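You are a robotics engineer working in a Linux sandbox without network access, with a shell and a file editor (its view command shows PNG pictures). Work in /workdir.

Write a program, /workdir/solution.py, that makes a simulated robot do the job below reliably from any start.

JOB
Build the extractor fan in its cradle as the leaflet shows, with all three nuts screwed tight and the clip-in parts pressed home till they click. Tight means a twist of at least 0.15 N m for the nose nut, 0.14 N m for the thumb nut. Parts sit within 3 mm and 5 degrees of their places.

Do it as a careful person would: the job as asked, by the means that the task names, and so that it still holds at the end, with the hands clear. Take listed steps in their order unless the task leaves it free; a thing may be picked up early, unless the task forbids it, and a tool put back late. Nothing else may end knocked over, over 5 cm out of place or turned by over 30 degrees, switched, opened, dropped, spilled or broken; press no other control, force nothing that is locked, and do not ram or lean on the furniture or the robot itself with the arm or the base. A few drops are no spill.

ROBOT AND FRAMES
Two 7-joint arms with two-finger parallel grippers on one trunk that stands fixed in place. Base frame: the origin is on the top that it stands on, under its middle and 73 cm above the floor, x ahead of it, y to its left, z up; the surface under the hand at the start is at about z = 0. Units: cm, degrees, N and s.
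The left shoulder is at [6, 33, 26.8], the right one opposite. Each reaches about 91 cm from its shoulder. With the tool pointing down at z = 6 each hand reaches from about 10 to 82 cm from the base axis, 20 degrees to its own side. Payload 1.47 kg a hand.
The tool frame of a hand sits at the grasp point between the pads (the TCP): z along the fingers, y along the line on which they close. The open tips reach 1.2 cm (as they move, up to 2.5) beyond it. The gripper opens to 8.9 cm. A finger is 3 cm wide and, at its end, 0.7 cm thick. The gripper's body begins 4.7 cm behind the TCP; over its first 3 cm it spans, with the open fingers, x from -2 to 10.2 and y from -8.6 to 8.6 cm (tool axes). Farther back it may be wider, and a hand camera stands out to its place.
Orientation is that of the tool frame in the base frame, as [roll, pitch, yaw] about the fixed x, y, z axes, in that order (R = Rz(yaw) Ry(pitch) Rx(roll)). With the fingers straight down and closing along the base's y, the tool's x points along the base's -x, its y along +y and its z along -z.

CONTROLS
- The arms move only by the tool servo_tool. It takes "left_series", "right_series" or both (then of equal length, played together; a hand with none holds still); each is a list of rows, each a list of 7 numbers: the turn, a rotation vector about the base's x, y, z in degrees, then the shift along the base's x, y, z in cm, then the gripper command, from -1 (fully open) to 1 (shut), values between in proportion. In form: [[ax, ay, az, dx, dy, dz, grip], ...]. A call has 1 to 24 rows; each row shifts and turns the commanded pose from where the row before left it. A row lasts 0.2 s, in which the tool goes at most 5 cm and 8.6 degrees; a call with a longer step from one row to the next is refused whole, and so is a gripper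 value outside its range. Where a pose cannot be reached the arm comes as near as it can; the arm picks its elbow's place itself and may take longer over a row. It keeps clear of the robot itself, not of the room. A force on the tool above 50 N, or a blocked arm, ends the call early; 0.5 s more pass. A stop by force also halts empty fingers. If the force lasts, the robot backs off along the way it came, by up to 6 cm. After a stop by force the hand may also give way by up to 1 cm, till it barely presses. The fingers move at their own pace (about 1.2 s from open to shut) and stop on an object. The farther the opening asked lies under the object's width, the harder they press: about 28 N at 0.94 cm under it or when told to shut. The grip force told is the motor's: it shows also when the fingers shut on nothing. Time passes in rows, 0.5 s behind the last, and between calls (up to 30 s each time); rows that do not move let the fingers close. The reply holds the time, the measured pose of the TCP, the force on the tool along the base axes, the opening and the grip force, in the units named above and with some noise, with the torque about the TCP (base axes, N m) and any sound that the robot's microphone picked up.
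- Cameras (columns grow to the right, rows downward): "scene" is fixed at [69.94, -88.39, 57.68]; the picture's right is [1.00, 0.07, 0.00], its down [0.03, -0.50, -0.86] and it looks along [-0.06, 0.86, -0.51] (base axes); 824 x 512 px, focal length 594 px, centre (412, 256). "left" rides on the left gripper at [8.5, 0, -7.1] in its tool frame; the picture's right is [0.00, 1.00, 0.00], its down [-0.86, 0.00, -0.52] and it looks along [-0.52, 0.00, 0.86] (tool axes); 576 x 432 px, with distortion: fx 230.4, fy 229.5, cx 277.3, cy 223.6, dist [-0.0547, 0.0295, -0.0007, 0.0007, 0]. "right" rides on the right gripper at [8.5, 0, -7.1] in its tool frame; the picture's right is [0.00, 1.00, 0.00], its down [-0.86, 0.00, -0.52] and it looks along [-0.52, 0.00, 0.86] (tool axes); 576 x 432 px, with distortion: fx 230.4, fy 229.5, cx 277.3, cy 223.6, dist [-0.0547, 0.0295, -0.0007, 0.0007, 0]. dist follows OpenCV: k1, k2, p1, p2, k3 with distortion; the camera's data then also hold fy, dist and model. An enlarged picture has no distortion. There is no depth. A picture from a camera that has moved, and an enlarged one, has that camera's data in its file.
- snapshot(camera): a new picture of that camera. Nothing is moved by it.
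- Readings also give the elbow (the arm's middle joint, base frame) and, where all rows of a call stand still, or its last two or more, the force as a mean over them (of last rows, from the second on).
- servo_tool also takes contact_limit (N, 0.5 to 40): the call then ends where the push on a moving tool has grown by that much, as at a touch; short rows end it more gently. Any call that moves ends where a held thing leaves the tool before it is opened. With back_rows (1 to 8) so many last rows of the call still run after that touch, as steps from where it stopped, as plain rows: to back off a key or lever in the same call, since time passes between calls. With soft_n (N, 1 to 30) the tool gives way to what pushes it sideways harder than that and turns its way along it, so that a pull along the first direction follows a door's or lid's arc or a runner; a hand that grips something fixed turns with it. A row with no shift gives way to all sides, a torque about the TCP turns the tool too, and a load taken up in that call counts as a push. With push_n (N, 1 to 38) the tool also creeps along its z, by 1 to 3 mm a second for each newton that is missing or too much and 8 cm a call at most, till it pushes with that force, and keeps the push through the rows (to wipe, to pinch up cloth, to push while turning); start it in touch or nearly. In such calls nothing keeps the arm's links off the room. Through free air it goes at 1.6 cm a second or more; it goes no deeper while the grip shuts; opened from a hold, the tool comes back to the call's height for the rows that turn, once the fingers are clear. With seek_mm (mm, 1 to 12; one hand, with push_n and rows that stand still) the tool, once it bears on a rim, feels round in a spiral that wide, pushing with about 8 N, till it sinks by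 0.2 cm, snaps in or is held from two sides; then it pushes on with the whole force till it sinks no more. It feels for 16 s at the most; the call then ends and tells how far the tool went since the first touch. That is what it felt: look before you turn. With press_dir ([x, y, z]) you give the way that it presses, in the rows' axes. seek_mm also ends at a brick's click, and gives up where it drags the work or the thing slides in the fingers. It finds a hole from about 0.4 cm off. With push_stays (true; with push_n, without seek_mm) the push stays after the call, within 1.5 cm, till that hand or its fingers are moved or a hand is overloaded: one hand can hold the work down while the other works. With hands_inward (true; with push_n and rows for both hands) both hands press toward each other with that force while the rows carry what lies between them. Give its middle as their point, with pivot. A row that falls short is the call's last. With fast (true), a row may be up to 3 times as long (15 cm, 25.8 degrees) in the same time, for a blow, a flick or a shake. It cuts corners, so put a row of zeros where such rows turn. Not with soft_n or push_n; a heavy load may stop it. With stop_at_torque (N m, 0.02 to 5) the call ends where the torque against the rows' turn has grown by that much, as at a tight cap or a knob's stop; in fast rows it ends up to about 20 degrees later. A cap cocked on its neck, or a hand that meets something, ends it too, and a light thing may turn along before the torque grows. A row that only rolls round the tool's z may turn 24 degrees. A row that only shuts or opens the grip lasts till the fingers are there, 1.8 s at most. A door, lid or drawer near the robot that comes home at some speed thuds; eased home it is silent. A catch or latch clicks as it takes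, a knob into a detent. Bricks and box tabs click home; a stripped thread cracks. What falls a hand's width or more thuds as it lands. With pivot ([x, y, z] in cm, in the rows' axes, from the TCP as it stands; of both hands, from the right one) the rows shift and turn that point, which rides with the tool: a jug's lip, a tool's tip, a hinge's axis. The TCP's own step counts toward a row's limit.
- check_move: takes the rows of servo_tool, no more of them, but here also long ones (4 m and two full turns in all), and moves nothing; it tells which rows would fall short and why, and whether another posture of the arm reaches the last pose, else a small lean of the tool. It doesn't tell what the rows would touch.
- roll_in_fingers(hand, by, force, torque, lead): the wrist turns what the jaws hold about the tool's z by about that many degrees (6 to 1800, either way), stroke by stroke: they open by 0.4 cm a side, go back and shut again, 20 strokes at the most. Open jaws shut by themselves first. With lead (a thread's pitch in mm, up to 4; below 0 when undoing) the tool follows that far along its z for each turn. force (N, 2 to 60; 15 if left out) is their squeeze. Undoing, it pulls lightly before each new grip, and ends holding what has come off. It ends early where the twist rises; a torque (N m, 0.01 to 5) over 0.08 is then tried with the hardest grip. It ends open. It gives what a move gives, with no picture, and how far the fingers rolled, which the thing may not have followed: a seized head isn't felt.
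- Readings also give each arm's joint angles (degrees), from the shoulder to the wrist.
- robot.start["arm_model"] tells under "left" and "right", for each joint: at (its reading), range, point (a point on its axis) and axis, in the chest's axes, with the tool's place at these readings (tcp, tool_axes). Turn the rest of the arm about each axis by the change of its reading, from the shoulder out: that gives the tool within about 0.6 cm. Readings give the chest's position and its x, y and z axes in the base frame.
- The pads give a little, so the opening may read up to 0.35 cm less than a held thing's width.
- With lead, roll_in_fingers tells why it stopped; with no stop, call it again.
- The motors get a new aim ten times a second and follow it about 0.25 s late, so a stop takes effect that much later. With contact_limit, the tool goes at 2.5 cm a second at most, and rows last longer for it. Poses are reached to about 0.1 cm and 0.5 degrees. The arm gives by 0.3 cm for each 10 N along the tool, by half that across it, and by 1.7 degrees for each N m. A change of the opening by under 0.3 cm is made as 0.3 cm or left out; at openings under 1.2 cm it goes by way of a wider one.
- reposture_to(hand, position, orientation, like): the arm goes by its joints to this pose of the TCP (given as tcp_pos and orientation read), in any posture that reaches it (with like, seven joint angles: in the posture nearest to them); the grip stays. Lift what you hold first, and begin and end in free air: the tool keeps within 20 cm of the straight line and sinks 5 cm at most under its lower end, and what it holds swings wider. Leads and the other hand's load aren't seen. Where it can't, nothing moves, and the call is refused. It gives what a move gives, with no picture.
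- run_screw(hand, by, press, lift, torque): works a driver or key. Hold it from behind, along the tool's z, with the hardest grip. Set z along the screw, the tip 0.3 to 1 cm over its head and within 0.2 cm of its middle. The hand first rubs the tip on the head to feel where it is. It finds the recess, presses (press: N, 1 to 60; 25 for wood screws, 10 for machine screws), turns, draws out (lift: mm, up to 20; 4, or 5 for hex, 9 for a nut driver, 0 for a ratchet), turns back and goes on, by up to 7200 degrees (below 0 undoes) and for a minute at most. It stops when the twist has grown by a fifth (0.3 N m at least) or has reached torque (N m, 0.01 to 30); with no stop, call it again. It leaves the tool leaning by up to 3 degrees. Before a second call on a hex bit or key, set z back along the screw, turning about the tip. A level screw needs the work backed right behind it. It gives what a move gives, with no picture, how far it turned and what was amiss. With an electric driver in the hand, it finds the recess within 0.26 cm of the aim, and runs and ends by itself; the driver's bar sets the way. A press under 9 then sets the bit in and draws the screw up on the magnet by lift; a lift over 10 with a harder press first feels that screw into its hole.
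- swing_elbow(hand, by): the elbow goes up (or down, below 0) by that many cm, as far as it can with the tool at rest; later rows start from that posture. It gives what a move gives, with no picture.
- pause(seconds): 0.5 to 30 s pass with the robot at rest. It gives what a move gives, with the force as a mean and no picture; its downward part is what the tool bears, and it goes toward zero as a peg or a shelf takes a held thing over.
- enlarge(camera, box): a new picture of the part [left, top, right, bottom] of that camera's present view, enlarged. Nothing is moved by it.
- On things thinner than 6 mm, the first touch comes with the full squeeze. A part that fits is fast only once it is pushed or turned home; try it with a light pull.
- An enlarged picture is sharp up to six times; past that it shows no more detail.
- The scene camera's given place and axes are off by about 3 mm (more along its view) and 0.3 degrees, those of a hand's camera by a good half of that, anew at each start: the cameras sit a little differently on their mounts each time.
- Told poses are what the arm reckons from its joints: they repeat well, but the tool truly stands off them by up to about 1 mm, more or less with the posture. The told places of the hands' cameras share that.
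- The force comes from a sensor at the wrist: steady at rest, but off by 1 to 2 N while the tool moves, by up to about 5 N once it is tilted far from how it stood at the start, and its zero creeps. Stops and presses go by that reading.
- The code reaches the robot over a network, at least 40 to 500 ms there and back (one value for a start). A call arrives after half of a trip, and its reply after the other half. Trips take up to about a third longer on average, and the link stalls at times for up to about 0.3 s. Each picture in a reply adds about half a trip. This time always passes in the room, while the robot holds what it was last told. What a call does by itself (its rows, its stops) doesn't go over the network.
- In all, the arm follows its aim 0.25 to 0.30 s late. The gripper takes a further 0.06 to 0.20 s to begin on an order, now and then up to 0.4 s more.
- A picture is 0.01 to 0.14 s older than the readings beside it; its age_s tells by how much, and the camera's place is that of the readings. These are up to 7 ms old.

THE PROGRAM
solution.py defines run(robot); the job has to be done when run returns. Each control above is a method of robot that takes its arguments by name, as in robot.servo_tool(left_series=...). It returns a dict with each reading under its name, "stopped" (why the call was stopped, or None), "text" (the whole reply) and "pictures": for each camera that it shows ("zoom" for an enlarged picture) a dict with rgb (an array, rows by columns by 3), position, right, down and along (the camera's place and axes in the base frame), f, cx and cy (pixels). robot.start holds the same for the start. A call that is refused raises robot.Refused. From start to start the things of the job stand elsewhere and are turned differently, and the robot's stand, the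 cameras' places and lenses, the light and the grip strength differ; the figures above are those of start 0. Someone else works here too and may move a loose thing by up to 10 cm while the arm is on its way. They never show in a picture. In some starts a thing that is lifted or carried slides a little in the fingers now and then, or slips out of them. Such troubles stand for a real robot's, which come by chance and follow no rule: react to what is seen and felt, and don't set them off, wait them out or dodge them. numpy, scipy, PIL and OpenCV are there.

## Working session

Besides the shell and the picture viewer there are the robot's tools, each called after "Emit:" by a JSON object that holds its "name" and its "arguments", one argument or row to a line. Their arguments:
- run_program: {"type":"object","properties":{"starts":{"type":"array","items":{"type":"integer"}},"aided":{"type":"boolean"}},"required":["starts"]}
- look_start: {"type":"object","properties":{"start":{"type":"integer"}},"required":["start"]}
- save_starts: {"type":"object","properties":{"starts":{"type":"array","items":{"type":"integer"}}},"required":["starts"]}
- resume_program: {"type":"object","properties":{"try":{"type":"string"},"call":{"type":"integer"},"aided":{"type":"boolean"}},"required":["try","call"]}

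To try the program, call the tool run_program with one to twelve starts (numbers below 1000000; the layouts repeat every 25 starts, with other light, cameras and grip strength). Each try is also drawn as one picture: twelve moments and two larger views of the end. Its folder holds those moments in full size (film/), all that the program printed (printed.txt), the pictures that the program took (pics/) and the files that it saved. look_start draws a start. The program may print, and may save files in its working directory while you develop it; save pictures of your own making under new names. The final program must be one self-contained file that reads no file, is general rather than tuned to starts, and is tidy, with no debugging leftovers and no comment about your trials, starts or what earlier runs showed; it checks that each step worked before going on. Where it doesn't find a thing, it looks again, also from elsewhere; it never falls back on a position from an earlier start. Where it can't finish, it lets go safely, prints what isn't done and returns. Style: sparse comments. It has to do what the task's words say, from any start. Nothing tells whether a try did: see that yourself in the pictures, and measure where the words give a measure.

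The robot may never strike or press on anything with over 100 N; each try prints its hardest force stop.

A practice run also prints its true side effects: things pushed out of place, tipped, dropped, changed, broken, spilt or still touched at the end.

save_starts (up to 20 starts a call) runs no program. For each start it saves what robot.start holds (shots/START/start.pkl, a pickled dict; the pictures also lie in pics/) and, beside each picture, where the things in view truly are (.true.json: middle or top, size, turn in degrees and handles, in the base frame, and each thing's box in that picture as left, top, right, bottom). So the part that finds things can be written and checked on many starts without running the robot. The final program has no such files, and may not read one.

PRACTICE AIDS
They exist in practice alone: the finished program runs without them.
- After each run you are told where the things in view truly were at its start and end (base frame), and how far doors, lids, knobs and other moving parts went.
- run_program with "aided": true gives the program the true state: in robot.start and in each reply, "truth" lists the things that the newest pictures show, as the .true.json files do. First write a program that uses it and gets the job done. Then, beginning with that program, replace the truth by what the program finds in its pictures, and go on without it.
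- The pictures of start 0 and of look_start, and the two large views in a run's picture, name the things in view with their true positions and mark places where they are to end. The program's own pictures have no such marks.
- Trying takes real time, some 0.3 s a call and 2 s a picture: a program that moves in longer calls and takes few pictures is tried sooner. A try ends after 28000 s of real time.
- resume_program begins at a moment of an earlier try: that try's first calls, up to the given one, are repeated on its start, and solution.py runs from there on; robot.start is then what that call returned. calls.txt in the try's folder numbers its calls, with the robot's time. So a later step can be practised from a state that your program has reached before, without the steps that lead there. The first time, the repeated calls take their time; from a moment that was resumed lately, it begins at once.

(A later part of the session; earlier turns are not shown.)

Emit:
{"name": "run_program", "arguments": {
  "starts": [78,79,80,81,82,83,84,85,86,87,88,89]
}}

```text
start 78: the program ran to its end; ended at 1749 s after 947 calls; force stops 0; side effects: none; picture: runs/049_start78/film.png
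truly, at the start (base frame, cm): fan motor middle [68.5, 18.8, 4.9], turned -8.0 degrees; impeller middle [41.9, 14.1, 2.6], turned -16.0 degrees; front frame middle [47.6, -26.8, 3.4], turned 88.0 degrees; motor hood middle [54.8, 16.0, 2.2], turned 90.0 degrees; nose nut middle [68.7, 26.5, 2.2], turned -161.0 degrees; terminal block middle [42.5, -44.0, 2.0], turned 153.0 degrees; capacitor middle [35.2, -37.4, 0.9], turned 170.0 degrees; timer module middle [29.2, -34.8, 0.6], turned -113.0 degrees; wiring cover middle [62.3, -29.5, 3.0], turned 90.0 degrees; pilot lens middle [68.8, -31.3, 2.0], turned 142.0 degrees; thumb nut middle [63.3, 12.0, 2.1], turned 90.0 degrees; thumb nut middle [63.3, 17.2, 2.1], turned 90.0 degrees; grille slat middle [62.3, 27.5, 2.0], turned 90.0 degrees; grille slat middle [57.8, 27.5, 2.0], turned 90.0 degrees; grille slat middle [53.3, 27.5, 2.0], turned 90.0 degrees; grille slat middle [48.8, 27.5, 2.0], turned 90.0 degrees
truly, at the end (base frame, cm): fan motor middle [55.3, -7.6, 5.6], turned 1.0 degrees; impeller middle [55.3, -7.6, 6.9], turned -86.0 degrees; front frame middle [55.4, -7.6, 9.3], turned -90.0 degrees; motor hood middle [55.3, -7.6, 4.3], turned 0.0 degrees; nose nut middle [55.3, -7.6, 9.2], turned 156.0 degrees; wiring cover middle [44.7, -7.6, 8.9], turned 90.0 degrees; pilot lens middle [44.7, -7.6, 11.0], turned 176.0 degrees; thumb nut middle [48.3, -0.7, 12.4], turned 51.0 degrees; thumb nut middle [62.3, -14.5, 12.4], turned 113.0 degrees; grille slat middle [50.4, -7.5, 11.6], turned -90.0 degrees; grille slat middle [52.9, -7.5, 11.6], turned -91.0 degrees; grille slat middle [55.4, -7.6, 11.6], turned -90.0 degrees; grille slat middle [57.9, -7.6, 11.6], turned -90.0 degrees; grille slat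 middle [60.4, -7.6, 11.6], turned -90.0 degrees; small yellow t-shirt middle [24.3, -47.9, 2.8], its own corners (two of the hem, then the upper outer ends) [[30.6, -49.7, 0.2], [27.7, -41.0, 0.2], [24.7, -38.3, 0.1], [28.7, -56.1, 0.1]], the middle of its top edge [14.3, -45.8, 0.2], 20% lying open

start 79: the program ran to its end; ended at 1663 s after 900 calls; force stops 0; side effects: none; picture: runs/049_start79/film.png
truly, at the start (base frame, cm): fan motor middle [49.8, 8.0, 4.9], turned 90.0 degrees; impeller middle [38.3, 13.5, 2.6], turned -8.0 degrees; front frame middle [42.3, -29.5, 3.4], turned 90.0 degrees; motor hood middle [48.5, 14.8, 2.2], turned -127.0 degrees; nose nut middle [62.5, 15.2, 2.2], turned -121.0 degrees; terminal block middle [39.1, -41.9, 2.0], turned 58.0 degrees; capacitor middle [62.3, -32.5, 2.1], turned 34.0 degrees; timer module middle [49.4, -43.4, 1.8], turned 41.0 degrees; wiring cover middle [57.3, -29.5, 3.0], turned 90.0 degrees; pilot lens middle [54.7, -43.5, 2.0], turned 89.0 degrees; thumb nut middle [58.3, 12.0, 2.1], turned 90.0 degrees; thumb nut middle [57.6, 16.6, 2.1], turned 113.0 degrees; grille slat middle [57.3, 27.5, 2.0], turned 90.0 degrees; grille slat middle [52.8, 27.5, 2.0], turned 90.0 degrees; grille slat middle [48.3, 27.5, 2.0], turned 90.0 degrees; grille slat middle [43.8, 27.5, 2.0], turned 90.0 degrees
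truly, at the end (base frame, cm): fan motor middle [50.3, -7.5, 5.6], turned -89.0 degrees; impeller middle [50.3, -7.5, 6.9], turned -32.0 degrees; front frame middle [50.4, -7.5, 9.3], turned -90.0 degrees; motor hood middle [50.3, -7.5, 4.3], turned 90.0 degrees; nose nut middle [50.3, -7.5, 9.2], turned -160.0 degrees; capacitor middle [39.7, -7.5, 8.6], turned 129.0 degrees; timer module middle [39.7, -3.1, 8.6], turned -90.0 degrees; wiring cover middle [39.7, -7.5, 8.9], turned 90.0 degrees; pilot lens middle [39.7, -7.5, 11.0], turned 119.0 degrees; thumb nut middle [57.3, -14.4, 12.4], turned 49.0 degrees; thumb nut middle [43.3, -0.6, 12.4], turned 74.0 degrees; grille slat middle [45.4, -7.5, 11.6], turned -90.0 degrees; grille slat middle [47.9, -7.5, 11.6], turned -90.0 degrees; grille slat middle [50.4, -7.5, 11.6], turned -90.0 degrees; grille slat middle [52.9, -7.5, 11.6], turned -90.0 degrees; grille slat middle [55.4, -7.5, 11.6], turned -90.0 degrees

start 80: the program ran to its end; ended at 1729 s after 1077 calls; force stops 0; side effects: none; picture: runs/049_start80/film.png
truly, at the start (base frame, cm): fan motor middle [72.2, 9.6, 4.0], turned -66.0 degrees; impeller middle [42.0, 11.5, 2.6], turned -73.0 degrees; front frame middle [47.3, -29.5, 3.4], turned 90.0 degrees; motor hood middle [54.8, 16.0, 2.2], turned 90.0 degrees; nose nut middle [69.1, 25.9, 2.2], turned -15.0 degrees; terminal block middle [39.3, -44.0, 2.0], turned 66.0 degrees; capacitor middle [67.4, -27.6, 2.1], turned 62.0 degrees; timer module middle [65.2, -44.0, 1.8], turned -42.0 degrees; wiring cover middle [62.3, -29.5, 3.0], turned 90.0 degrees; pilot lens middle [48.8, -40.3, 2.0], turned -4.0 degrees; thumb nut middle [63.3, 12.0, 2.1], turned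 90.0 degrees; thumb nut middle [59.8, 17.1, 2.1], turned 7.0 degrees; grille slat middle [62.3, 27.5, 2.0], turned 90.0 degrees; grille slat middle [58.7, 31.3, 1.7], turned -88.0 degrees; grille slat middle [53.3, 27.5, 2.0], turned 90.0 degrees; grille slat middle [48.8, 27.5, 2.0], turned 90.0 degrees
truly, at the end (base frame, cm): fan motor middle [55.3, -7.5, 5.6], turned 180.0 degrees; impeller middle [55.3, -7.4, 6.9], turned 2.0 degrees; front frame middle [55.4, -7.5, 9.3], turned -90.0 degrees; motor hood middle [55.3, -7.5, 4.3], turned -90.0 degrees; nose nut middle [55.3, -7.5, 9.2], turned -60.0 degrees; capacitor middle [44.7, -7.5, 8.6], turned 112.0 degrees; timer module middle [44.7, -3.1, 8.6], turned -90.0 degrees; wiring cover middle [44.7, -7.5, 8.9], turned 90.0 degrees; pilot lens middle [44.7, -7.5, 11.0], turned 26.0 degrees; thumb nut middle [62.3, -14.4, 12.4], turned 111.0 degrees; thumb nut middle [48.3, -0.6, 12.4], turned -32.0 degrees; grille slat middle [52.9, -7.5, 11.6], turned -90.0 degrees; grille slat middle [50.4, -7.5, 11.6], turned -90.0 degrees; grille slat middle [55.4, -7.5, 11.6], turned -90.0 degrees; grille slat middle [57.9, -7.5, 11.6], turned -90.0 degrees; grille slat middle [60.4, -7.5, 11.6], turned -90.0 degrees

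start 81: the program ran to its end; ended at 1754 s after 1080 calls; force stops 0; side effects: none; picture: runs/049_start81/film.png
truly, at the start (base frame, cm): fan motor middle [72.4, -3.5, 4.1], turned 107.0 degrees; impeller middle [43.3, 8.1, 2.6], turned 9.0 degrees; front frame middle [47.3, -29.5, 3.4], turned 90.0 degrees; motor hood middle [55.8, 16.5, 2.2], turned -76.0 degrees; nose nut middle [68.1, 25.8, 2.2], turned 153.0 degrees; terminal block middle [33.5, -34.7, 0.8], turned -170.0 degrees; capacitor middle [64.6, -43.7, 2.1], turned -37.0 degrees; timer module middle [69.1, -30.2, 1.8], turned 88.0 degrees; wiring cover middle [64.2, -31.8, 3.0], turned 93.0 degrees; pilot lens middle [54.5, -43.4, 2.0], turned -136.0 degrees; thumb nut middle [63.3, 12.0, 2.1], turned 90.0 degrees; thumb nut middle [63.3, 17.2, 2.1], turned 90.0 degrees; grille slat middle [62.3, 27.5, 2.0], turned 90.0 degrees; grille slat middle [57.8, 27.5, 2.0], turned 90.0 degrees; grille slat middle [53.3, 27.5, 2.0], turned 90.0 degrees; grille slat middle [48.8, 27.5, 2.0], turned 90.0 degrees
truly, at the end (base frame, cm): fan motor middle [55.3, -7.6, 5.6], turned 1.0 degrees; impeller middle [55.2, -7.6, 6.9], turned -33.0 degrees; front frame middle [55.3, -7.6, 9.3], turned -90.0 degrees; motor hood middle [55.3, -7.6, 4.3], turned -180.0 degrees; nose nut middle [55.3, -7.6, 9.2], turned 107.0 degrees; terminal block middle [44.7, -12.2, 8.4], turned -90.0 degrees; capacitor middle [44.7, -7.6, 8.6], turned 68.0 degrees; timer module middle [44.7, -3.2, 8.6], turned -91.0 degrees; wiring cover middle [44.7, -7.6, 8.9], turned 90.0 degrees; pilot lens middle [44.7, -7.6, 11.0], turned -105.0 degrees; thumb nut middle [62.3, -14.5, 12.4], turned 43.0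 degrees; thumb nut middle [48.3, -0.7, 12.4], turned 50.0 degrees; grille slat middle [50.3, -7.6, 11.6], turned 90.0 degrees; grille slat middle [55.3, -7.6, 11.6], turned -90.0 degrees; grille slat middle [52.8, -7.6, 11.6], turned -90.0 degrees; grille slat middle [57.8, -7.6, 11.6], turned -90.0 degrees

start 82: the program ran to its end; ended at 1359 s after 925 calls; force stops 0; side effects: none; picture: runs/049_start82/film.png
truly, at the start (base frame, cm): fan motor middle [54.8, 8.0, 4.9], turned 90.0 degrees; impeller middle [35.3, 22.4, 2.1], turned -22.0 degrees; front frame middle [47.3, -29.5, 3.4], turned 90.0 degrees; motor hood middle [54.8, 16.0, 2.2], turned 90.0 degrees; nose nut middle [68.7, 11.5, 2.2], turned 172.0 degrees; terminal block middle [38.8, -44.3, 2.0], turned 89.0 degrees; capacitor middle [52.0, -40.7, 2.1], turned 130.0 degrees; timer module middle [68.7, -19.3, 1.8], turned -176.0 degrees; wiring cover middle [60.8, -27.5, 3.0], turned 92.0 degrees; pilot lens middle [67.9, -28.2, 2.0], turned 58.0 degrees; thumb nut middle [47.3, 13.2, 2.1], turned -69.0 degrees; thumb nut middle [63.3, 17.2, 2.1], turned 90.0 degrees; grille slat middle [62.3, 27.5, 2.0], turned 90.0 degrees; grille slat middle [57.8, 27.5, 2.0], turned 90.0 degrees; grille slat middle [53.3, 27.5, 2.0], turned 90.0 degrees; grille slat middle [48.8, 27.5, 2.0], turned 90.0 degrees
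truly, at the end (base frame, cm): fan motor middle [55.3, -7.5, 5.6], turned -90.0 degrees; impeller middle [55.2, -7.4, 6.9], turned -86.0 degrees; front frame middle [55.2, -7.6, 9.3], turned -90.0 degrees; motor hood middle [55.2, -7.5, 4.3], turned 0.0 degrees; nose nut middle [55.3, -7.5, 9.2], turned 124.0 degrees; timer module middle [44.6, -3.1, 8.6], turned -91.0 degrees; wiring cover middle [44.6, -7.5, 8.9], turned 90.0 degrees; pilot lens middle [44.6, -7.5, 11.0], turned 88.0 degrees; thumb nut middle [48.2, -0.6, 12.4], turned -109.0 degrees; thumb nut middle [62.2, -14.4, 12.4], turned 109.0 degrees; grille slat middle [50.2, -7.5, 11.6], turned -90.0 degrees; grille slat middle [52.7, -7.5, 11.6], turned -90.0 degrees; grille slat middle [55.2, -7.6, 11.6], turned -90.0 degrees; grille slat middle [57.7, -7.6, 11.6], turned -90.0 degrees; grille slat middle [60.2, -7.6, 11.6], turned -90.0 degrees; small yellow t-shirt middle [24.3, -47.9, 2.8], its own corners (two of the hem, then the upper outer ends) [[30.6, -49.7, 0.2], [27.7, -41.0, 0.2], [24.7, -38.3, 0.1], [28.7, -56.1, 0.1]], the middle of its top edge [14.3, -45.8, 0.2], 20% lying open

start 83: the program ran to its end; ended at 1604 s after 992 calls; force stops 0; side effects: none; picture: runs/049_start83/film.png
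truly, at the start (base frame, cm): fan motor middle [68.1, 20.5, 4.9], turned -175.0 degrees; impeller middle [36.3, 26.9, 2.4], turned 92.0 degrees; front frame middle [47.3, -29.5, 3.4], turned 90.0 degrees; motor hood middle [52.3, 15.9, 2.2], turned -1.0 degrees; nose nut middle [65.2, 7.1, 2.2], turned 45.0 degrees; terminal block middle [61.1, -43.9, 2.0], turned 154.0 degrees; capacitor middle [68.1, -35.4, 2.1], turned 137.0 degrees; timer module middle [67.7, -27.3, 1.8], turned 1.0 degrees; wiring cover middle [62.3, -29.5, 3.0], turned 90.0 degrees; pilot lens middle [68.3, -14.9, 2.0], turned 91.0 degrees; thumb nut middle [44.9, 12.1, 2.1], turned 118.0 degrees; thumb nut middle [59.5, 15.2, 2.1], turned -166.0 degrees; grille slat middle [62.3, 27.5, 2.0], turned 90.0 degrees; grille slat middle [57.8, 27.5, 2.0], turned 90.0 degrees; grille slat middle [53.3, 27.5, 2.0], turned 90.0 degrees; grille slat middle [48.8, 27.5, 2.0], turned 90.0 degrees
truly, at the end (base frame, cm): fan motor middle [55.3, -7.5, 5.6], turned 91.0 degrees; impeller middle [55.3, -7.5, 6.9], turned 18.0 degrees; front frame middle [55.3, -7.6, 9.3], turned -90.0 degrees; motor hood middle [55.3, -7.5, 4.3], turned -90.0 degrees; nose nut middle [55.3, -7.5, 9.2], turned -24.0 degrees; capacitor middle [44.7, -7.5, 8.6], turned 51.0 degrees; timer module middle [44.7, -3.1, 8.6], turned 90.0 degrees; wiring cover middle [44.7, -7.5, 8.9], turned 90.0 degrees; pilot lens middle [44.7, -7.5, 11.0], turned 116.0 degrees; thumb nut middle [48.3, -0.6, 12.4], turned 77.0 degrees; thumb nut middle [62.3, -14.4, 12.4], turned -146.0 degrees; grille slat middle [50.3, -7.6, 11.6], turned -90.0 degrees; grille slat middle [52.8, -7.6, 11.6], turned -90.0 degrees; grille slat middle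 [55.3, -7.6, 11.6], turned -90.0 degrees; grille slat middle [57.8, -7.6, 11.6], turned -90.0 degrees; grille slat middle [60.3, -7.6, 11.6], turned -90.0 degrees

start 84: the program ran to its end; ended at 1651 s after 968 calls; force stops 0; side effects: none; picture: runs/049_start84/film.png
truly, at the start (base frame, cm): fan motor middle [71.6, -0.4, 4.3], turned 49.0 degrees; impeller middle [43.8, 11.5, 2.6], turned 90.0 degrees; front frame middle [47.3, -29.5, 3.4], turned 90.0 degrees; motor hood middle [58.2, 13.0, 2.2], turned 84.0 degrees; nose nut middle [60.1, 6.5, 2.2], turned -66.0 degrees; terminal block middle [52.6, -40.2, 2.0], turned -150.0 degrees; capacitor middle [47.3, -40.4, 2.1], turned 81.0 degrees; timer module middle [44.3, -41.0, 1.8], turned 85.0 degrees; wiring cover middle [66.8, -30.1, 3.0], turned 84.0 degrees; pilot lens middle [58.6, -33.7, 2.0], turned -133.0 degrees; thumb nut middle [63.3, 12.0, 2.1], turned 90.0 degrees; thumb nut middle [52.8, 14.4, 2.1], turned -101.0 degrees; grille slat middle [62.3, 27.5, 2.0], turned 90.0 degrees; grille slat middle [57.8, 27.5, 2.0], turned 90.0 degrees; grille slat middle [53.3, 27.5, 2.0], turned 90.0 degrees; grille slat middle [48.8, 27.5, 2.0], turned 90.0 degrees
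truly, at the end (base frame, cm): fan motor middle [55.3, -7.6, 5.6], turned 91.0 degrees; impeller middle [55.2, -7.5, 6.9], turned 18.0 degrees; front frame middle [55.3, -7.6, 9.3], turned -91.0 degrees; motor hood middle [55.3, -7.6, 4.3], turned -90.0 degrees; nose nut middle [55.3, -7.6, 9.2], turned -170.0 degrees; wiring cover middle [44.7, -7.5, 8.9], turned -90.0 degrees; pilot lens middle [44.6, -7.6, 11.0], turned -104.0 degrees; thumb nut middle [62.3, -14.5, 12.4], turned 108.0 degrees; thumb nut middle [48.3, -0.7, 12.4], turned -143.0 degrees; grille slat middle [50.3, -7.5, 11.6], turned -91.0 degrees; grille slat middle [52.8, -7.5, 11.6], turned -91.0 degrees; grille slat middle [55.3, -7.6, 11.6], turned -91.0 degrees; grille slat middle [57.8, -7.6, 11.6], turned -91.0 degrees; grille slat middle [60.3, -7.6, 11.6], turned -91.0 degrees; small yellow t-shirt middle [24.3, -47.9, 2.8], its own corners (two of the hem, then the upper outer ends) [[30.6, -49.7, 0.2], [27.7, -41.0, 0.2], [24.7, -38.3, 0.1], [28.7, -56.1, 0.1]], the middle of its top edge [14.3, -45.8, 0.2], 20% lying open

start 85: the program ran to its end; ended at 1605 s after 943 calls; force stops 0; side effects: none; picture: runs/049_start85/film.png
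truly, at the start (base frame, cm): fan motor middle [62.8, 7.2, 4.9], turned -154.0 degrees; impeller middle [30.4, 25.9, 2.2], turned -31.0 degrees; front frame middle [42.9, -30.2, 3.4], turned 0.0 degrees; motor hood middle [44.8, 8.3, 2.2], turned 134.0 degrees; nose nut middle [62.0, 15.9, 2.2], turned -87.0 degrees; terminal block middle [47.8, -44.9, 2.0], turned 107.0 degrees; capacitor middle [41.0, -46.8, 2.1], turned -60.0 degrees; timer module middle [35.5, -45.6, 1.8], turned -69.0 degrees; wiring cover middle [61.2, -37.3, 3.0], turned -88.0 degrees; pilot lens middle [51.5, -44.6, 2.0], turned 88.0 degrees; thumb nut middle [39.3, 11.6, 2.1], turned 178.0 degrees; thumb nut middle [52.5, 7.9, 2.1], turned -87.0 degrees; grille slat middle [57.3, 22.5, 2.0], turned 90.0 degrees; grille slat middle [52.8, 22.5, 2.0], turned 90.0 degrees; grille slat middle [48.3, 22.5, 2.0], turned 90.0 degrees; grille slat middle [43.8, 22.5, 2.0], turned 90.0 degrees
truly, at the end (base frame, cm): fan motor middle [50.3, -12.5, 5.6], turned 0.0 degrees; impeller middle [50.3, -12.5, 6.9], turned -115.0 degrees; front frame middle [50.2, -12.4, 9.3], turned 90.0 degrees; motor hood middle [50.3, -12.5, 4.3], turned -1.0 degrees; nose nut middle [50.3, -12.5, 9.2], turned -157.0 degrees; terminal block middle [39.7, -17.0, 8.4], turned 89.0 degrees; wiring cover middle [39.7, -12.4, 8.9], turned -90.0 degrees; pilot lens middle [39.7, -12.4, 11.0], turned 118.0 degrees; thumb nut middle [43.3, -5.5, 12.4], turned 106.0 degrees; thumb nut middle [57.3, -19.4, 12.4], turned -96.0 degrees; grille slat middle [45.2, -12.4, 11.6], turned -90.0 degrees; grille slat middle [47.7, -12.4, 11.6], turned -90.0 degrees; grille slat middle [50.2, -12.4, 11.6], turned -90.0 degrees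; grille slat middle [52.7, -12.4, 11.6], turned -90.0 degrees; grille slat middle [55.2, -12.4, 11.6], turned -90.0 degrees; small yellow t-shirt middle [19.3, -52.9, 2.8], its own corners (two of the hem, then the upper outer ends) [[25.6, -54.7, 0.2], [22.7, -46.0, 0.2], [19.7, -43.3, 0.1], [23.7, -61.1, 0.1]], the middle of its top edge [9.3, -50.8, 0.2], 20% lying open

start 86: the program ran to its end; ended at 1908 s after 1089 calls; force stops 0; side effects: none; picture: runs/049_start86/film.png
truly, at the start (base frame, cm): fan motor middle [72.3, 21.8, 4.1], turned -14.0 degrees; impeller middle [43.8, 11.5, 2.6], turned 90.0 degrees; front frame middle [47.3, -29.5, 3.4], turned 90.0 degrees; motor hood middle [57.8, 16.5, 2.2], turned -141.0 degrees; nose nut middle [70.5, 0.3, 1.6], turned -33.0 degrees; terminal block middle [38.9, -44.6, 2.0], turned 142.0 degrees; capacitor middle [34.1, -34.3, 0.9], turned -3.0 degrees; timer module middle [69.9, -39.7, 1.5], turned -128.0 degrees; wiring cover middle [68.3, -25.9, 3.0], turned -65.0 degrees; pilot lens middle [59.0, -42.6, 2.0], turned 119.0 degrees; thumb nut middle [63.3, 12.0, 2.1], turned 90.0 degrees; thumb nut middle [63.3, 17.2, 2.1], turned 90.0 degrees; grille slat middle [62.3, 27.5, 2.0], turned 90.0 degrees; grille slat middle [57.8, 27.5, 2.0], turned 90.0 degrees; grille slat middle [53.5, 30.5, 1.7], turned 90.0 degrees; grille slat middle [48.8, 27.5, 2.0], turned 90.0 degrees
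truly, at the end (base frame, cm): fan motor middle [55.2, -7.5, 5.6], turned -179.0 degrees; impeller middle [55.2, -7.6, 6.9], turned 18.0 degrees; front frame middle [55.3, -7.6, 9.3], turned -90.0 degrees; motor hood middle [55.3, -7.5, 4.3], turned 90.0 degrees; nose nut middle [55.2, -7.5, 9.2], turned -74.0 degrees; capacitor middle [44.7, -7.5, 8.6], turned 69.0 degrees; timer module middle [44.7, -3.1, 8.6], turned -90.0 degrees; wiring cover middle [44.7, -7.5, 8.9], turned -90.0 degrees; pilot lens middle [44.7, -7.5, 11.0], turned 149.0 degrees; thumb nut middle [48.3, -0.6, 12.4], turned 47.0 degrees; thumb nut middle [62.3, -14.4, 12.4], turned 119.0 degrees; grille slat middle [52.8, -7.6, 11.6], turned -90.0 degrees; grille slat middle [55.3, -7.6, 11.6], turned -90.0 degrees; grille slat middle [50.3, -7.6, 11.6], turned -90.0 degrees; grille slat middle [57.8, -7.6, 11.6], turned -90.0 degrees; grille slat middle [60.3, -7.6, 11.6], turned -90.0 degrees

start 87: the program ran to its end; ended at 1633 s after 971 calls; force stops 0; side effects: none; picture: runs/049_start87/film.png
truly, at the start (base frame, cm): fan motor middle [54.8, 8.0, 4.9], turned 90.0 degrees; impeller middle [41.0, 12.6, 2.6], turned 0.0 degrees; front frame middle [47.3, -29.5, 3.4], turned 90.0 degrees; motor hood middle [52.8, 15.5, 2.2], turned 88.0 degrees; nose nut middle [60.4, 5.9, 2.2], turned -169.0 degrees; terminal block middle [38.9, -43.1, 2.0], turned 17.0 degrees; capacitor middle [59.8, -42.1, 2.1], turned 166.0 degrees; timer module middle [35.4, -34.2, 1.2], turned -24.0 degrees; wiring cover middle [62.3, -29.5, 3.0], turned 90.0 degrees; pilot lens middle [67.7, -31.2, 2.0], turned -36.0 degrees; thumb nut middle [59.9, 13.0, 2.1], turned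 10.0 degrees; thumb nut middle [63.3, 17.2, 2.1], turned 90.0 degrees; grille slat middle [62.3, 27.5, 2.0], turned 90.0 degrees; grille slat middle [57.8, 27.5, 2.0], turned 90.0 degrees; grille slat middle [53.3, 27.5, 2.0], turned 90.0 degrees; grille slat middle [48.8, 27.5, 2.0], turned 90.0 degrees
truly, at the end (base frame, cm): fan motor middle [55.3, -7.4, 5.6], turned 1.0 degrees; impeller middle [55.2, -7.4, 6.9], turned -32.0 degrees; front frame middle [55.3, -7.4, 9.3], turned -90.0 degrees; motor hood middle [55.3, -7.5, 4.3], turned -90.0 degrees; nose nut middle [55.3, -7.4, 9.2], turned 58.0 degrees; capacitor middle [44.7, -7.4, 8.6], turned 38.0 degrees; wiring cover middle [44.7, -7.4, 8.9], turned 90.0 degrees; pilot lens middle [44.7, -7.4, 11.0], turned 10.0 degrees; thumb nut middle [48.3, -0.5, 12.4], turned -31.0 degrees; thumb nut middle [62.3, -14.4, 12.4], turned 109.0 degrees; grille slat middle [50.3, -7.4, 11.6], turned -90.0 degrees; grille slat middle [52.8, -7.4, 11.6], turned -90.0 degrees; grille slat middle [55.3, -7.4, 11.6], turned -90.0 degrees; grille slat middle [57.8, -7.4, 11.6], turned -90.0 degrees; grille slat middle [60.3, -7.5, 11.6], turned -90.0 degrees; small yellow t-shirt middle [24.3, -47.9, 2.8], its own corners (two of the hem, then the upper outer ends) [[30.6, -49.7, 0.2], [27.7, -41.0, 0.2], [24.7, -38.3, 0.1], [28.7, -56.1, 0.1]], the middle of its top edge [14.3, -45.8, 0.2], 20% lying open

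start 88: the program ran to its end; ended at 2237 s after 1310 calls; force stops 0; side effects: none; picture: runs/049_start88/film.png
truly, at the start (base frame, cm): fan motor middle [68.7, 14.7, 4.9], turned -43.0 degrees; impeller middle [36.3, 19.7, 2.4], turned -177.0 degrees; front frame middle [47.3, -29.5, 3.4], turned 90.0 degrees; motor hood middle [53.4, 11.9, 2.2], turned -30.0 degrees; nose nut middle [70.4, 8.4, 1.6], turned -86.0 degrees; terminal block middle [40.0, -16.9, 2.0], turned 111.0 degrees; capacitor middle [58.0, -18.3, 2.1], turned 141.0 degrees; timer module middle [63.1, -40.6, 1.8], turned -149.0 degrees; wiring cover middle [66.6, -29.0, 3.0], turned 68.0 degrees; pilot lens middle [68.0, -41.2, 2.0], turned 139.0 degrees; thumb nut middle [46.1, 17.5, 2.1], turned 36.0 degrees; thumb nut middle [56.6, 20.9, 2.1], turned -3.0 degrees; grille slat middle [63.7, 26.1, 1.7], turned 80.0 degrees; grille slat middle [59.0, 30.5, 1.7], turned -81.0 degrees; grille slat middle [53.3, 27.5, 2.0], turned 90.0 degrees; grille slat middle [48.8, 27.5, 2.0], turned 90.0 degrees
truly, at the end (base frame, cm): fan motor middle [55.3, -7.5, 5.6], turned 1.0 degrees; impeller middle [55.2, -7.5, 6.9], turned 121.0 degrees; front frame middle [55.3, -7.5, 9.3], turned -90.0 degrees; motor hood middle [55.3, -7.5, 4.3], turned 180.0 degrees; nose nut middle [55.3, -7.5, 9.2], turned -130.0 degrees; terminal block middle [44.7, -12.1, 8.4], turned 90.0 degrees; timer module middle [44.7, -3.1, 8.6], turned -90.0 degrees; wiring cover middle [44.7, -7.5, 8.9], turned -90.0 degrees; pilot lens middle [44.7, -7.5, 11.0], turned 170.0 degrees; thumb nut middle [48.3, -0.6, 12.4], turned -7.0 degrees; thumb nut middle [62.3, -14.4, 12.4], turned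 16.0 degrees; grille slat middle [50.3, -7.6, 11.6], turned -90.0 degrees; grille slat middle [52.8, -7.5, 11.6], turned 90.0 degrees; grille slat middle [55.3, -7.5, 11.6], turned -89.0 degrees; grille slat middle [57.8, -7.5, 11.6], turned -90.0 degrees; grille slat middle [60.3, -7.5, 11.6], turned -90.0 degrees

start 89: the program ran to its end; ended at 1982 s after 1129 calls; force stops 0; side effects: none; picture: runs/049_start89/film.png
truly, at the start (base frame, cm): fan motor middle [54.8, 8.0, 4.9], turned 90.0 degrees; impeller middle [43.8, 11.5, 2.6], turned 90.0 degrees; front frame middle [47.3, -29.5, 3.4], turned 90.0 degrees; motor hood middle [52.9, 15.8, 2.2], turned -179.0 degrees; nose nut middle [70.5, -8.7, 1.5], turned 18.0 degrees; terminal block middle [43.2, -40.7, 2.0], turned 35.0 degrees; capacitor middle [36.1, -32.5, 1.4], turned -176.0 degrees; timer module middle [59.7, -40.9, 1.8], turned 66.0 degrees; wiring cover middle [68.0, -29.1, 3.0], turned -109.0 degrees; pilot lens middle [51.0, -44.0, 2.0], turned -123.0 degrees; thumb nut middle [60.2, 12.7, 2.1], turned -43.0 degrees; thumb nut middle [63.3, 17.2, 2.1], turned 90.0 degrees; grille slat middle [62.3, 27.5, 2.0], turned 90.0 degrees; grille slat middle [57.8, 27.5, 2.0], turned 90.0 degrees; grille slat middle [53.3, 27.5, 2.0], turned 90.0 degrees; grille slat middle [48.8, 27.5, 2.0], turned 90.0 degrees
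truly, at the end (base frame, cm): fan motor middle [55.3, -7.4, 5.6], turned 0.0 degrees; impeller middle [55.3, -7.4, 6.9], turned 15.0 degrees; front frame middle [55.3, -7.5, 9.3], turned -90.0 degrees; motor hood middle [55.3, -7.5, 4.3], turned 91.0 degrees; nose nut middle [55.3, -7.4, 9.2], turned -29.0 degrees; timer module middle [44.7, -3.1, 8.6], turned -91.0 degrees; wiring cover middle [44.7, -7.5, 8.9], turned 90.0 degrees; pilot lens middle [44.7, -7.5, 11.0], turned -93.0 degrees; thumb nut middle [48.3, -0.6, 12.4], turned -86.0 degrees; thumb nut middle [62.3, -14.4, 12.4], turned 109.0 degrees; grille slat middle [52.8, -7.5, 11.6], turned -90.0 degrees; grille slat middle [55.3, -7.5, 11.6], turned -90.0 degrees; grille slat middle [57.8, -7.5, 11.6], turned -90.0 degrees; grille slat middle [50.3, -7.5, 11.6], turned 90.0 degrees; grille slat middle [60.3, -7.5, 11.6], turned -90.0 degrees; small yellow t-shirt middle [24.3, -47.9, 2.8], its own corners (two of the hem, then the upper outer ends) [[30.6, -49.7, 0.2], [27.7, -41.0, 0.2], [24.7, -38.3, 0.1], [28.7, -56.1, 0.1]], the middle of its top edge [14.3, -45.8, 0.2], 20% lying open
```

```bash
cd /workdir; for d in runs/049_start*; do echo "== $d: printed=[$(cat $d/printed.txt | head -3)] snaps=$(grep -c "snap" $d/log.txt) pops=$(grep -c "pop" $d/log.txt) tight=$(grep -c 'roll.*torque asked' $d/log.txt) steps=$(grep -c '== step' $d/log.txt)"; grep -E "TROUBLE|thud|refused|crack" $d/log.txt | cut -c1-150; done
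```

```text
== runs/049_start78: printed=[] snaps=11 pops=0 tight=6 steps=17
== runs/049_start79: printed=[] snaps=11 pops=0 tight=6 steps=17
TROUBLE the thumb nut is not between the jaws
== runs/049_start80: printed=[] snaps=11 pops=0 tight=6 steps=17
refused [ 54.95 -46.33  12.  ] [ 180.    35.2 -161.1] 1 1 reposture_to was refused: it found no way there; nothing moved
refused [ 54.25 -47.73   7.02] [-180.   -54.9   30.9] 1 0 reposture_to was refused: it found no way there; nothing moved
TROUBLE the slat has not clicked
== runs/049_start81: printed=[] snaps=11 pops=0 tight=6 steps=17
    ['heard: thud']
TROUBLE the left arm was stopped on its way
TROUBLE the right arm was stopped on its way
TROUBLE the thumb nut is not where it was
    ['heard: thud']
TROUBLE the left arm was stopped on its way
    ['heard: thud']
TROUBLE the left arm was stopped on its way
== runs/049_start82: printed=[] snaps=11 pops=0 tight=6 steps=17
TROUBLE the jaws met something on their way to the hood
== runs/049_start83: printed=[] snaps=11 pops=0 tight=6 steps=17
== runs/049_start84: printed=[] snaps=11 pops=0 tight=6 steps=17
== runs/049_start85: printed=[] snaps=11 pops=0 tight=6 steps=17
refused [ 53.03 -51.38  12.  ] [ 180.   35. -159.] 1 1 reposture_to was refused: it found no way there; nothing moved
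== runs/049_start86: printed=[] snaps=11 pops=0 tight=6 steps=17
TROUBLE the hood is not where it was
== runs/049_start87: printed=[] snaps=11 pops=0 tight=6 steps=17
TROUBLE the capacitor is not between the jaws
refused [ 48.96 -48.64   7.05] [-180.   -55.    80.3] 1 0 reposture_to was refused: it found no way there; nothing moved
TROUBLE the right arm was stopped on its way
refused [ 56.64 -47.31  12.  ] [-180.   -55.    48.1] 2 0 reposture_to was refused: it found no way there; nothing moved
== runs/049_start88: printed=[] snaps=11 pops=0 tight=6 steps=17
refused [ 59.46 -47.9    7.3 ] [180.   35.  -89.4] 4 0 reposture_to was refused: it found no way there; nothing moved
TROUBLE the capacitor is not between the jaws
TROUBLE the capacitor is not between the jaws
TROUBLE the slat has not clicked
TROUBLE the slat has not clicked
== runs/049_start89: printed=[] snaps=11 pops=0 tight=6 steps=17
refused [ 59.24 -46.97  12.  ] [ 180.    34.7 -144.2] 1 1 reposture_to was refused: it found no way there; nothing moved
TROUBLE the slat is not between the jaws
TROUBLE the slat has not clicked
```

```bash
cd /workdir && grep -n -B7 -A5 "TROUBLE" runs/049_start81/log.txt | cut -c1-210; echo ------; grep -n -B6 -A4 "TROUBLE" runs/049_start87/log.txt | cut -c1-210
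```

```text
52-  verify 0.93 [ 0.02 -0.02  0.08] [-0.1  0.6 -0.3] 
53-== step 2 impeller call 138 t=238
54-t=238 impeller left slack 0.6 lean 0 -> None
55-  confirm impeller 0.86 1.0 [43.29  8.07  1.23] [ 0.   0.  13.5] [-0.02 -0.03  0.02]
56-  took impeller left 3.32 3.3
57-    stopped: reposture_to stopped (left hand): the held thing left the tool; the commanded pose is now the measured one
58-    ['heard: thud']
59:TROUBLE the left arm was stopped on its way
60-found impeller  0.83 [45.13  6.33  1.23] [ 0.   0.  18.1]
61-t=266 impeller left slack 0.6 lean 0 -> None
62-  confirm impeller 0.88 1.0 [45.14  6.32  1.22] [ 0.   0.  18.3] [ 0.01 -0.01 -0.01]
63-  took impeller left 3.28 3.3
64-  hold 0.83 [0.09 0.12 0.  ] [ 0.1 -0.   0. ] | slid 0.78 [0.02 0.12 0.07] [ 0.3 -0.2  0. ]
--
254-  hold 0.72 [-0.05  0.09 -0.  ] [0. 0. 0.] | slid 0.77 [ 0.    0.09 -0.06] [-0.2  0.9  0. ]
255-  down [ 0.01 -0.01  0.  ]
256-  confirm thumb nut 0.75 1.0 [48.31 12.51  1.2 ] [-0.  -0.  -0.4] [-0.01  0.01  0.  ]
257-t=1087 thumb nut right slack 0.6 lean 0 -> None
258-  confirm thumb nut 0.77 1.0 [48.32 12.55  1.2 ] [-0.  -0.  -0.4] [0.01 0.04 0.  ]
259-  took thumb nut right 2.09 2.04
260-    stopped: servo_tool stopped in row 5 (right hand): the held thing left the tool; the commanded pose is now the measured one
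261:TROUBLE the right arm was stopped on its way
262-found thumb nut  0.57 [48.79 14.61  2.96] [-174.4   32.9   -9.8]
263-found thumb nut on fan 0.31 [52.92 -6.71  8.  ] [ 78.1 -24.7  70.1]
264-found thumb nut  0.64 [48.51 13.91  2.2 ] [ 90.   -0.  176.2]
265-t=1234 thumb nut left slack 0.6 lean 50 -> [48.1  12.41  1.43] [ 15.   -0.  116.2]
266-  confirm thumb nut 0.64 1.0 [48.55 13.94  2.22] [ 90.   0. 178.] [0.04 0.03 0.02]
267-  took thumb nut left 2.09 2.04
268-  hold 0.75 [-0.21 -0.01 -0.  ] [-0.   0.   0.1] | slid 0.74 [-0.02 -0.02 -0.03] [-0.1  0.7  0. ]
269-  down [0.04 0.   0.13]
270-  confirm thumb nut 0.56 0.83 [48.43 12.55  0.88] [  8.1   1.8 116.2] [ 0.09  0.03 -0.32]
271-  confirm thumb nut 0.35 0.62 [48.45 12.47  1.21] [ -0.   -0.  116.2] [ 0.02 -0.08  0.33]
272:TROUBLE the thumb nut is not where it was
273-found thumb nut  0.74 [47.72 12.29  1.2 ] [-0.  -0.  -0.4]
274-t=1286 thumb nut right slack 0.6 lean 0 -> None
275-  confirm thumb nut 0.79 1.0 [47.78 12.27  1.19] [ 0.   0.  -0.4] [ 0.06 -0.03 -0.  ]
276-  took thumb nut right 2.09 2.04
277-  hold 0.78 [-0.05 -0.   -0.  ] [-0.   0.1 -0. ] | slid 0.79 [ 0.   -0.01 -0.09] [ 0.   1.8 -0. ]
--
340-  verify 0.91 [-0.08  0.    0.01] [-2.   0.2  0.3] 
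341-== step 14 slat call 960 t=1580
342-t=1580 slat left slack 0.6 lean 0 -> None
343-  confirm slat 0.94 1.0 [53.33 27.48  1.19] [ 0.   0.  -0.1] [ 0.03 -0.02 -0.  ]
344-  took slat left 0.88 0.9
345-    stopped: reposture_to stopped (left hand): the held thing left the tool; the commanded pose is now the measured one
346-    ['heard: thud']
347:TROUBLE the left arm was stopped on its way
348-found slat  0.93 [58.38  8.99  1.16] [ 0.  -0.  82.3]
349-t=1606 slat left slack 0.6 lean 0 -> None
350-  confirm slat 0.95 1.0 [57.8  27.46  1.19] [0. 0. 0.] [-0.03 -0.03 -0.04]
351-  took slat left 0.88 0.9
352-  hold 0.82 [0.   0.07 0.  ] [-0.   0.1 -0. ] | slid 0.82 [0.   0.08 0.31] [ 0.  -1.8  0.1]
--
375-  verify 0.93 [ 0.05 -0.01  0.01] [-1.2  0.7  0.1] 
376-== step 16 slat call 1034 t=1685
377-t=1685 slat left slack 0.6 lean 0 -> None
378-  confirm slat 0.95 1.0 [62.32 27.47  1.19] [ 0.  0. -0.] [ 0.01 -0.02 -0.05]
379-  took slat left 0.92 0.9
380-    stopped: reposture_to stopped (left hand): the held thing left the tool; the commanded pose is now the measured one
381-    ['heard: thud']
382:TROUBLE the left arm was stopped on its way
383-found slat  0.95 [62.53 26.72  1.2 ] [ -0.    0.  175.2]
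384-t=1714 slat left slack 0.6 lean 0 -> None
385-  confirm slat 0.95 1.0 [62.57 26.7   1.19] [  0.   -0.  175.3] [ 0.04 -0.02 -0.01]
386-  took slat left 0.88 0.9
387-  hold 0.85 [-0.    0.04 -0.  ] [-0.  -0.1 -0. ] | slid 0.87 [-0.    0.04 -0.11] [-0.   0.6 -0.1]
------
118-  confirm capacitor 0.94 1.0 [ 59.43 -43.22   2.15] [ 90.    0.  165.9] [-0.1   0.05  0.03]
119-  top -2
120-t=568 capacitor right slack 0.6 lean 55 -> [ 49.34 -46.44   1.19] [  0.    0.  -74.1]
121-  confirm capacitor 0.91 1.0 [ 60.02 -40.75   2.1 ] [ 90.   -0.  -14.1] [-0.02  0.04 -0.05]
122-  top 1
123-  took capacitor right 0.0 1.8
124:TROUBLE the capacitor is not between the jaws
125-found capacitor  0.9 [ 52.2  -45.47   2.16] [90.   0.  79.5]
126-  confirm capacitor 0.88 1.0 [ 52.22 -45.5    2.15] [90.   0.  80.2] [ 0.02 -0.03 -0.01]
127-  top -2
128-t=604 capacitor right slack 0.6 lean 0 -> [ 50.14 -45.48   2.1 ] [ 90.   -0.  -39.8]
--
136-t=627 capacitor right slack 0.6 lean 35 -> [ 49.34 -46.44   1.19] [  0.    0.  170.3]
137-  confirm capacitor 0.84 1.0 [ 50.18 -45.48   2.09] [ 90.    0.3 -39.5] [ 0.07  0.02 -0.  ]
138-  top 1
139-  took capacitor right 1.81 1.8
140-refused [ 48.96 -48.64   7.05] [-180.   -55.    80.3] 1 0 reposture_to was refused: it found no way there; nothing moved
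141-    stopped: reposture_to stopped (right hand): the held thing left the tool; the commanded pose is now the measured one
142:TROUBLE the right arm was stopped on its way
143-found capacitor  0.82 [ 53.72 -48.53   2.13] [ 90.    0.1 153.9]
144-  confirm capacitor 0.91 1.0 [ 53.75 -48.52   2.18] [ 90.    0.1 153.9] [0.02 0.01 0.05]
145-  top 0
146-t=658 capacitor right slack 0.6 lean 0 -> [ 58.3  -47.12   2.1 ] [ 90.    0.1 123.9]
```

```bash
cd /workdir && grep -n -B7 -A4 "TROUBLE the cap" runs/049_start88/log.txt | cut -c1-200; echo -----; grep -n -B6 -A5 "TROUBLE" runs/049_start82/log.txt | cut -c1-200; echo ----; grep -n -B4 -A4 "TROUBLE" runs/049_start86/log.txt | cut -c1-200
```

```text
138-== step 5 capacitor call 367 t=635
139-  confirm capacitor 0.9 1.0 [ 57.11 -19.14   2.1 ] [ 90.   0. 142.] [-0.11  0.16  0.01]
140-  top 1
141-t=644 capacitor right slack 0.6 lean 15 -> [ 47.28 -46.98   2.1 ] [ 90.   0. 112.]
142-  confirm capacitor 0.91 1.0 [ 57.12 -19.2    2.1 ] [ 90.    0.  141.8] [ 0.01 -0.06 -0.  ]
143-  top 1
144-  took capacitor right 1.72 2.81
145:TROUBLE the capacitor is not between the jaws
146-found capacitor  0.76 [ 58.26 -16.8    2.1 ] [ 90.   -0.  -11.1]
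147-  confirm capacitor 0.9 1.0 [ 58.28 -16.78   2.1 ] [ 90.   -0.  -11.3] [ 0.02  0.02 -0.  ]
148-  top -1
149-t=692 front frame right slack 0.6 lean 0 -> [ 46.42 -41.52   1.2 ] [0.  0.  0.1]
--
153-  hold 0.94 [-0.02  0.03 -0.  ] [-0.1 -0.  -0.2] | slid 0.94 [-0.01  0.03 -0.02] [-0.1  0.  -0.2]
154-  down [ 0.01  0.04 -0.02]
155-  confirm front frame 0.97 1.0 [ 46.41 -41.49   1.18] [-0.  -0.   0.1] [-0.03 -0.02 -0.02]
156-t=723 capacitor right slack 0.6 lean 5 -> [52.   10.75  2.1 ] [90.   0.  78.7]
157-  confirm capacitor 0.88 1.0 [ 57.79 -19.33   2.1 ] [ 90.    0.  168.7] [-0.  -0.1 -0. ]
158-  top 1
159-  took capacitor right 0.0 1.8
160:TROUBLE the capacitor is not between the jaws
161-found capacitor  0.83 [ 48.31 -20.53   2.12] [90.  -0.  33.5]
162-  confirm capacitor 0.93 1.0 [ 48.28 -20.53   2.15] [90.  -0.  32.9] [-0.03  0.    0.03]
163-  top 1
164-t=757 capacitor right slack 0.6 lean 0 -> [ 49.61 -24.45   2.1 ] [ 90.   -0.  -87.1]
-----
28-  lowered 0.05 of 1.4 [-0.02 -0.05] [0.  0.2 0.4] [-0.03  0.    0.  ]
29-  verify 0.82 [-0.02 -0.02  0.04] [ 0.1 -0.9  0. ] 
30-== step 1 hood call 79 t=139
31-t=139 hood right slack 0.6 lean 0 -> None
32-  confirm hood 0.92 1.0 [54.67 15.99  1.19] [-0.   0.  89.9] [-0.01  0.03 -0.04]
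33-  flipped 0.64
34:TROUBLE the jaws met something on their way to the hood
35-found hood  0.84 [53.39  9.81  1.22] [-0.  -0.  -2.4]
36-t=163 hood left slack 0.6 lean 0 -> None
37-  confirm hood 0.9 1.0 [53.53  9.75  1.2 ] [ 0.  -0.  -2.1] [ 0.14 -0.06 -0.02]
38-  flipped 0.52
39-  took hood left 4.4 4.4
----
32-  verify 0.8 [ 0.02 -0.01  0.01] [ 0.  -0.8  0.3] 
33-== step 1 hood call 89 t=187
34-t=187 hood left slack 0.6 lean 0 -> None
35-  confirm hood 0.11 0.25 [57.55 16.35  1.2 ] [-0.   0.  35.9] [-0.19 -0.02  0.03]
36:TROUBLE the hood is not where it was
37-found hood  0.89 [53.99 12.93  1.18] [-0.  -0.  42.5]
38-t=204 hood right slack 0.6 lean 0 -> None
39-  confirm hood 0.92 1.0 [54.01 12.94  1.2 ] [ 0.   0.  42.4] [0.02 0.01 0.02]
40-  flipped 0.58
```

View /workdir/runs/049_start88/film.png

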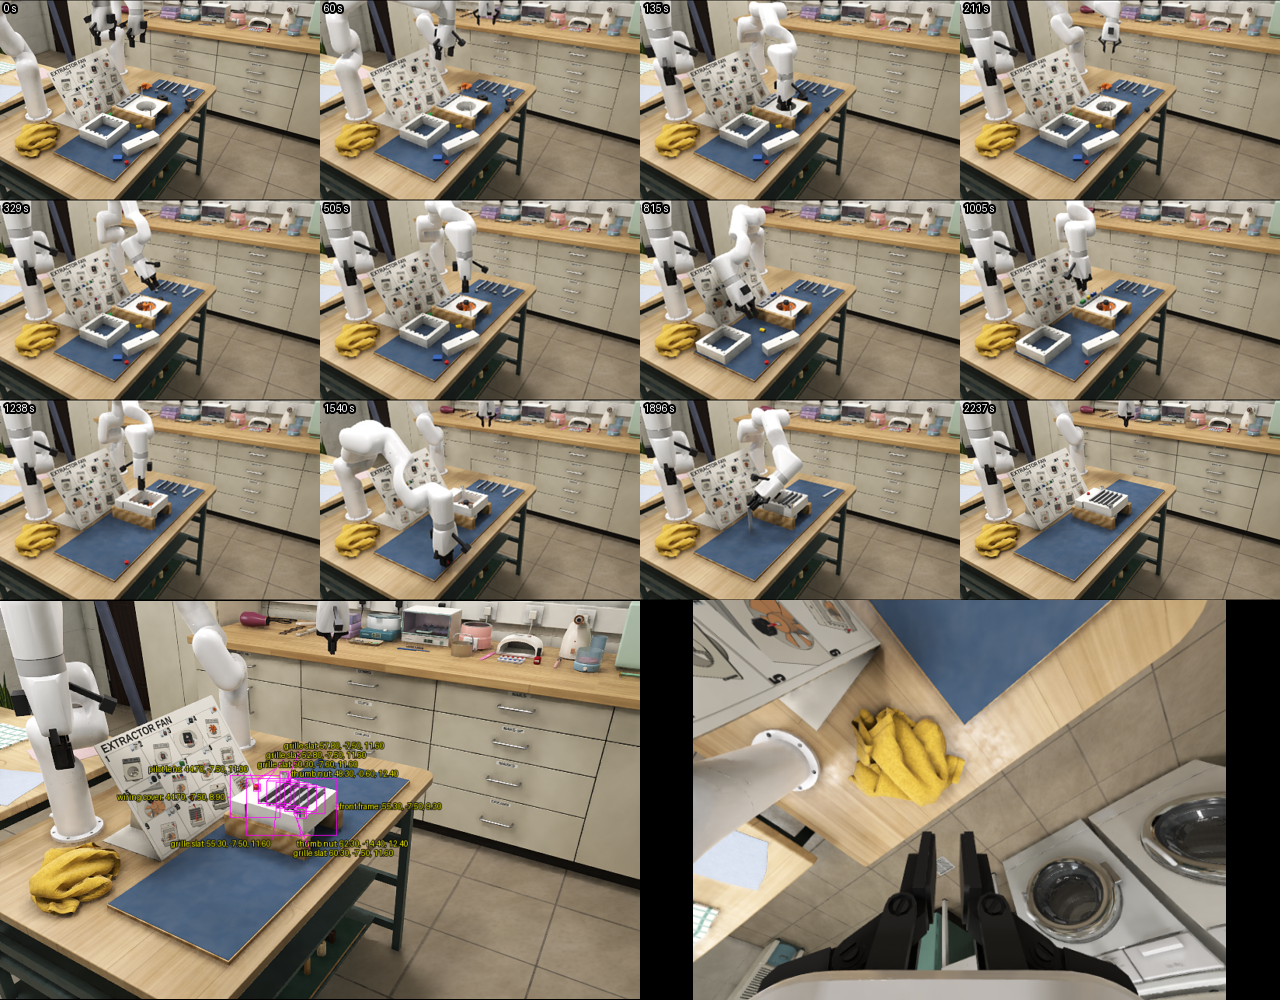

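```bash
cd /workdir && head -5 runs/049_start88/calls.txt | cut -c1-200; grep -c . runs/049_start88/calls.txt; grep -ci "snap\b" runs/049_start88/calls.txt; ls runs/049_start88 | grep -v '^k' | head -40 | tr '\n' ' '; df -h /workdir | tail -1; for s in 80 88 89; do echo "--- $s"; grep -n -B16 -A3 "TROUBLE the slat has not" runs/049_start$s/log.txt | grep -E "t=|TROUBLE|found|pressing|verify" | cut -c1-150; done
```

```text
1 4.7 s reposture_to
2 6.8 s reposture_to
3 7.1 s enlarge
4 9.3 s reposture_to
5 9.6 s enlarge
1309
0
calls.txt ck00.pkl ck01.pkl ck02.pkl ck03.pkl ck04.pkl ck05.pkl ck06.pkl ck07.pkl ck08.pkl ck09.pkl ck10.pkl ck11.pkl ck12.pkl ck13.pkl ck14.pkl ck15.pkl ck16.pkl film film.png log.txt pics printed.txt solution.py /dev/vda        252G   11G   71G  14% /
--- 80
375-  verify 0.91 [-0.01 -0.03 -0.05] [-1.4 -2.   0.1] 
376-  pressing [ 0.08 -0.07  0.01]
386:TROUBLE the slat has not clicked
387-t=1610 slat right slack 0.6 lean 55 -> [ 47.55 -26.14   7.69] [90.  -0.  60.2]
--- 88
405-  verify 0.94 [-0.06 -0.04 -0.05] [-0.8 -1.2  0. ] 
406-  pressing [ 0.08 -0.09  0.05]
416:TROUBLE the slat has not clicked
417-t=1849 slat right slack 0.6 lean 35 -> [ 47.97 -27.21   7.69] [ 90.   -0.  150.8]
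474-  verify 0.87 [0.06 0.01 0.  ] [1.6 0.4 0.3] 
475-  pressing [ 0.1  -0.03  0.06]
485:TROUBLE the slat has not clicked
486-t=2113 slat right slack 0.6 lean 55 -> [47.82 12.17  7.69] [90.  -0.  30.7]
--- 89
408-  verify 0.85 [0.   0.02 0.01] [1.2 0.4 0. ] 
409-  pressing [ 0.05 -0.05  0.05]
419:TROUBLE the slat has not clicked
420-t=1852 slat right slack 0.6 lean 55 -> [47.94 12.22  7.69] [90.  -0.  30.2]
```

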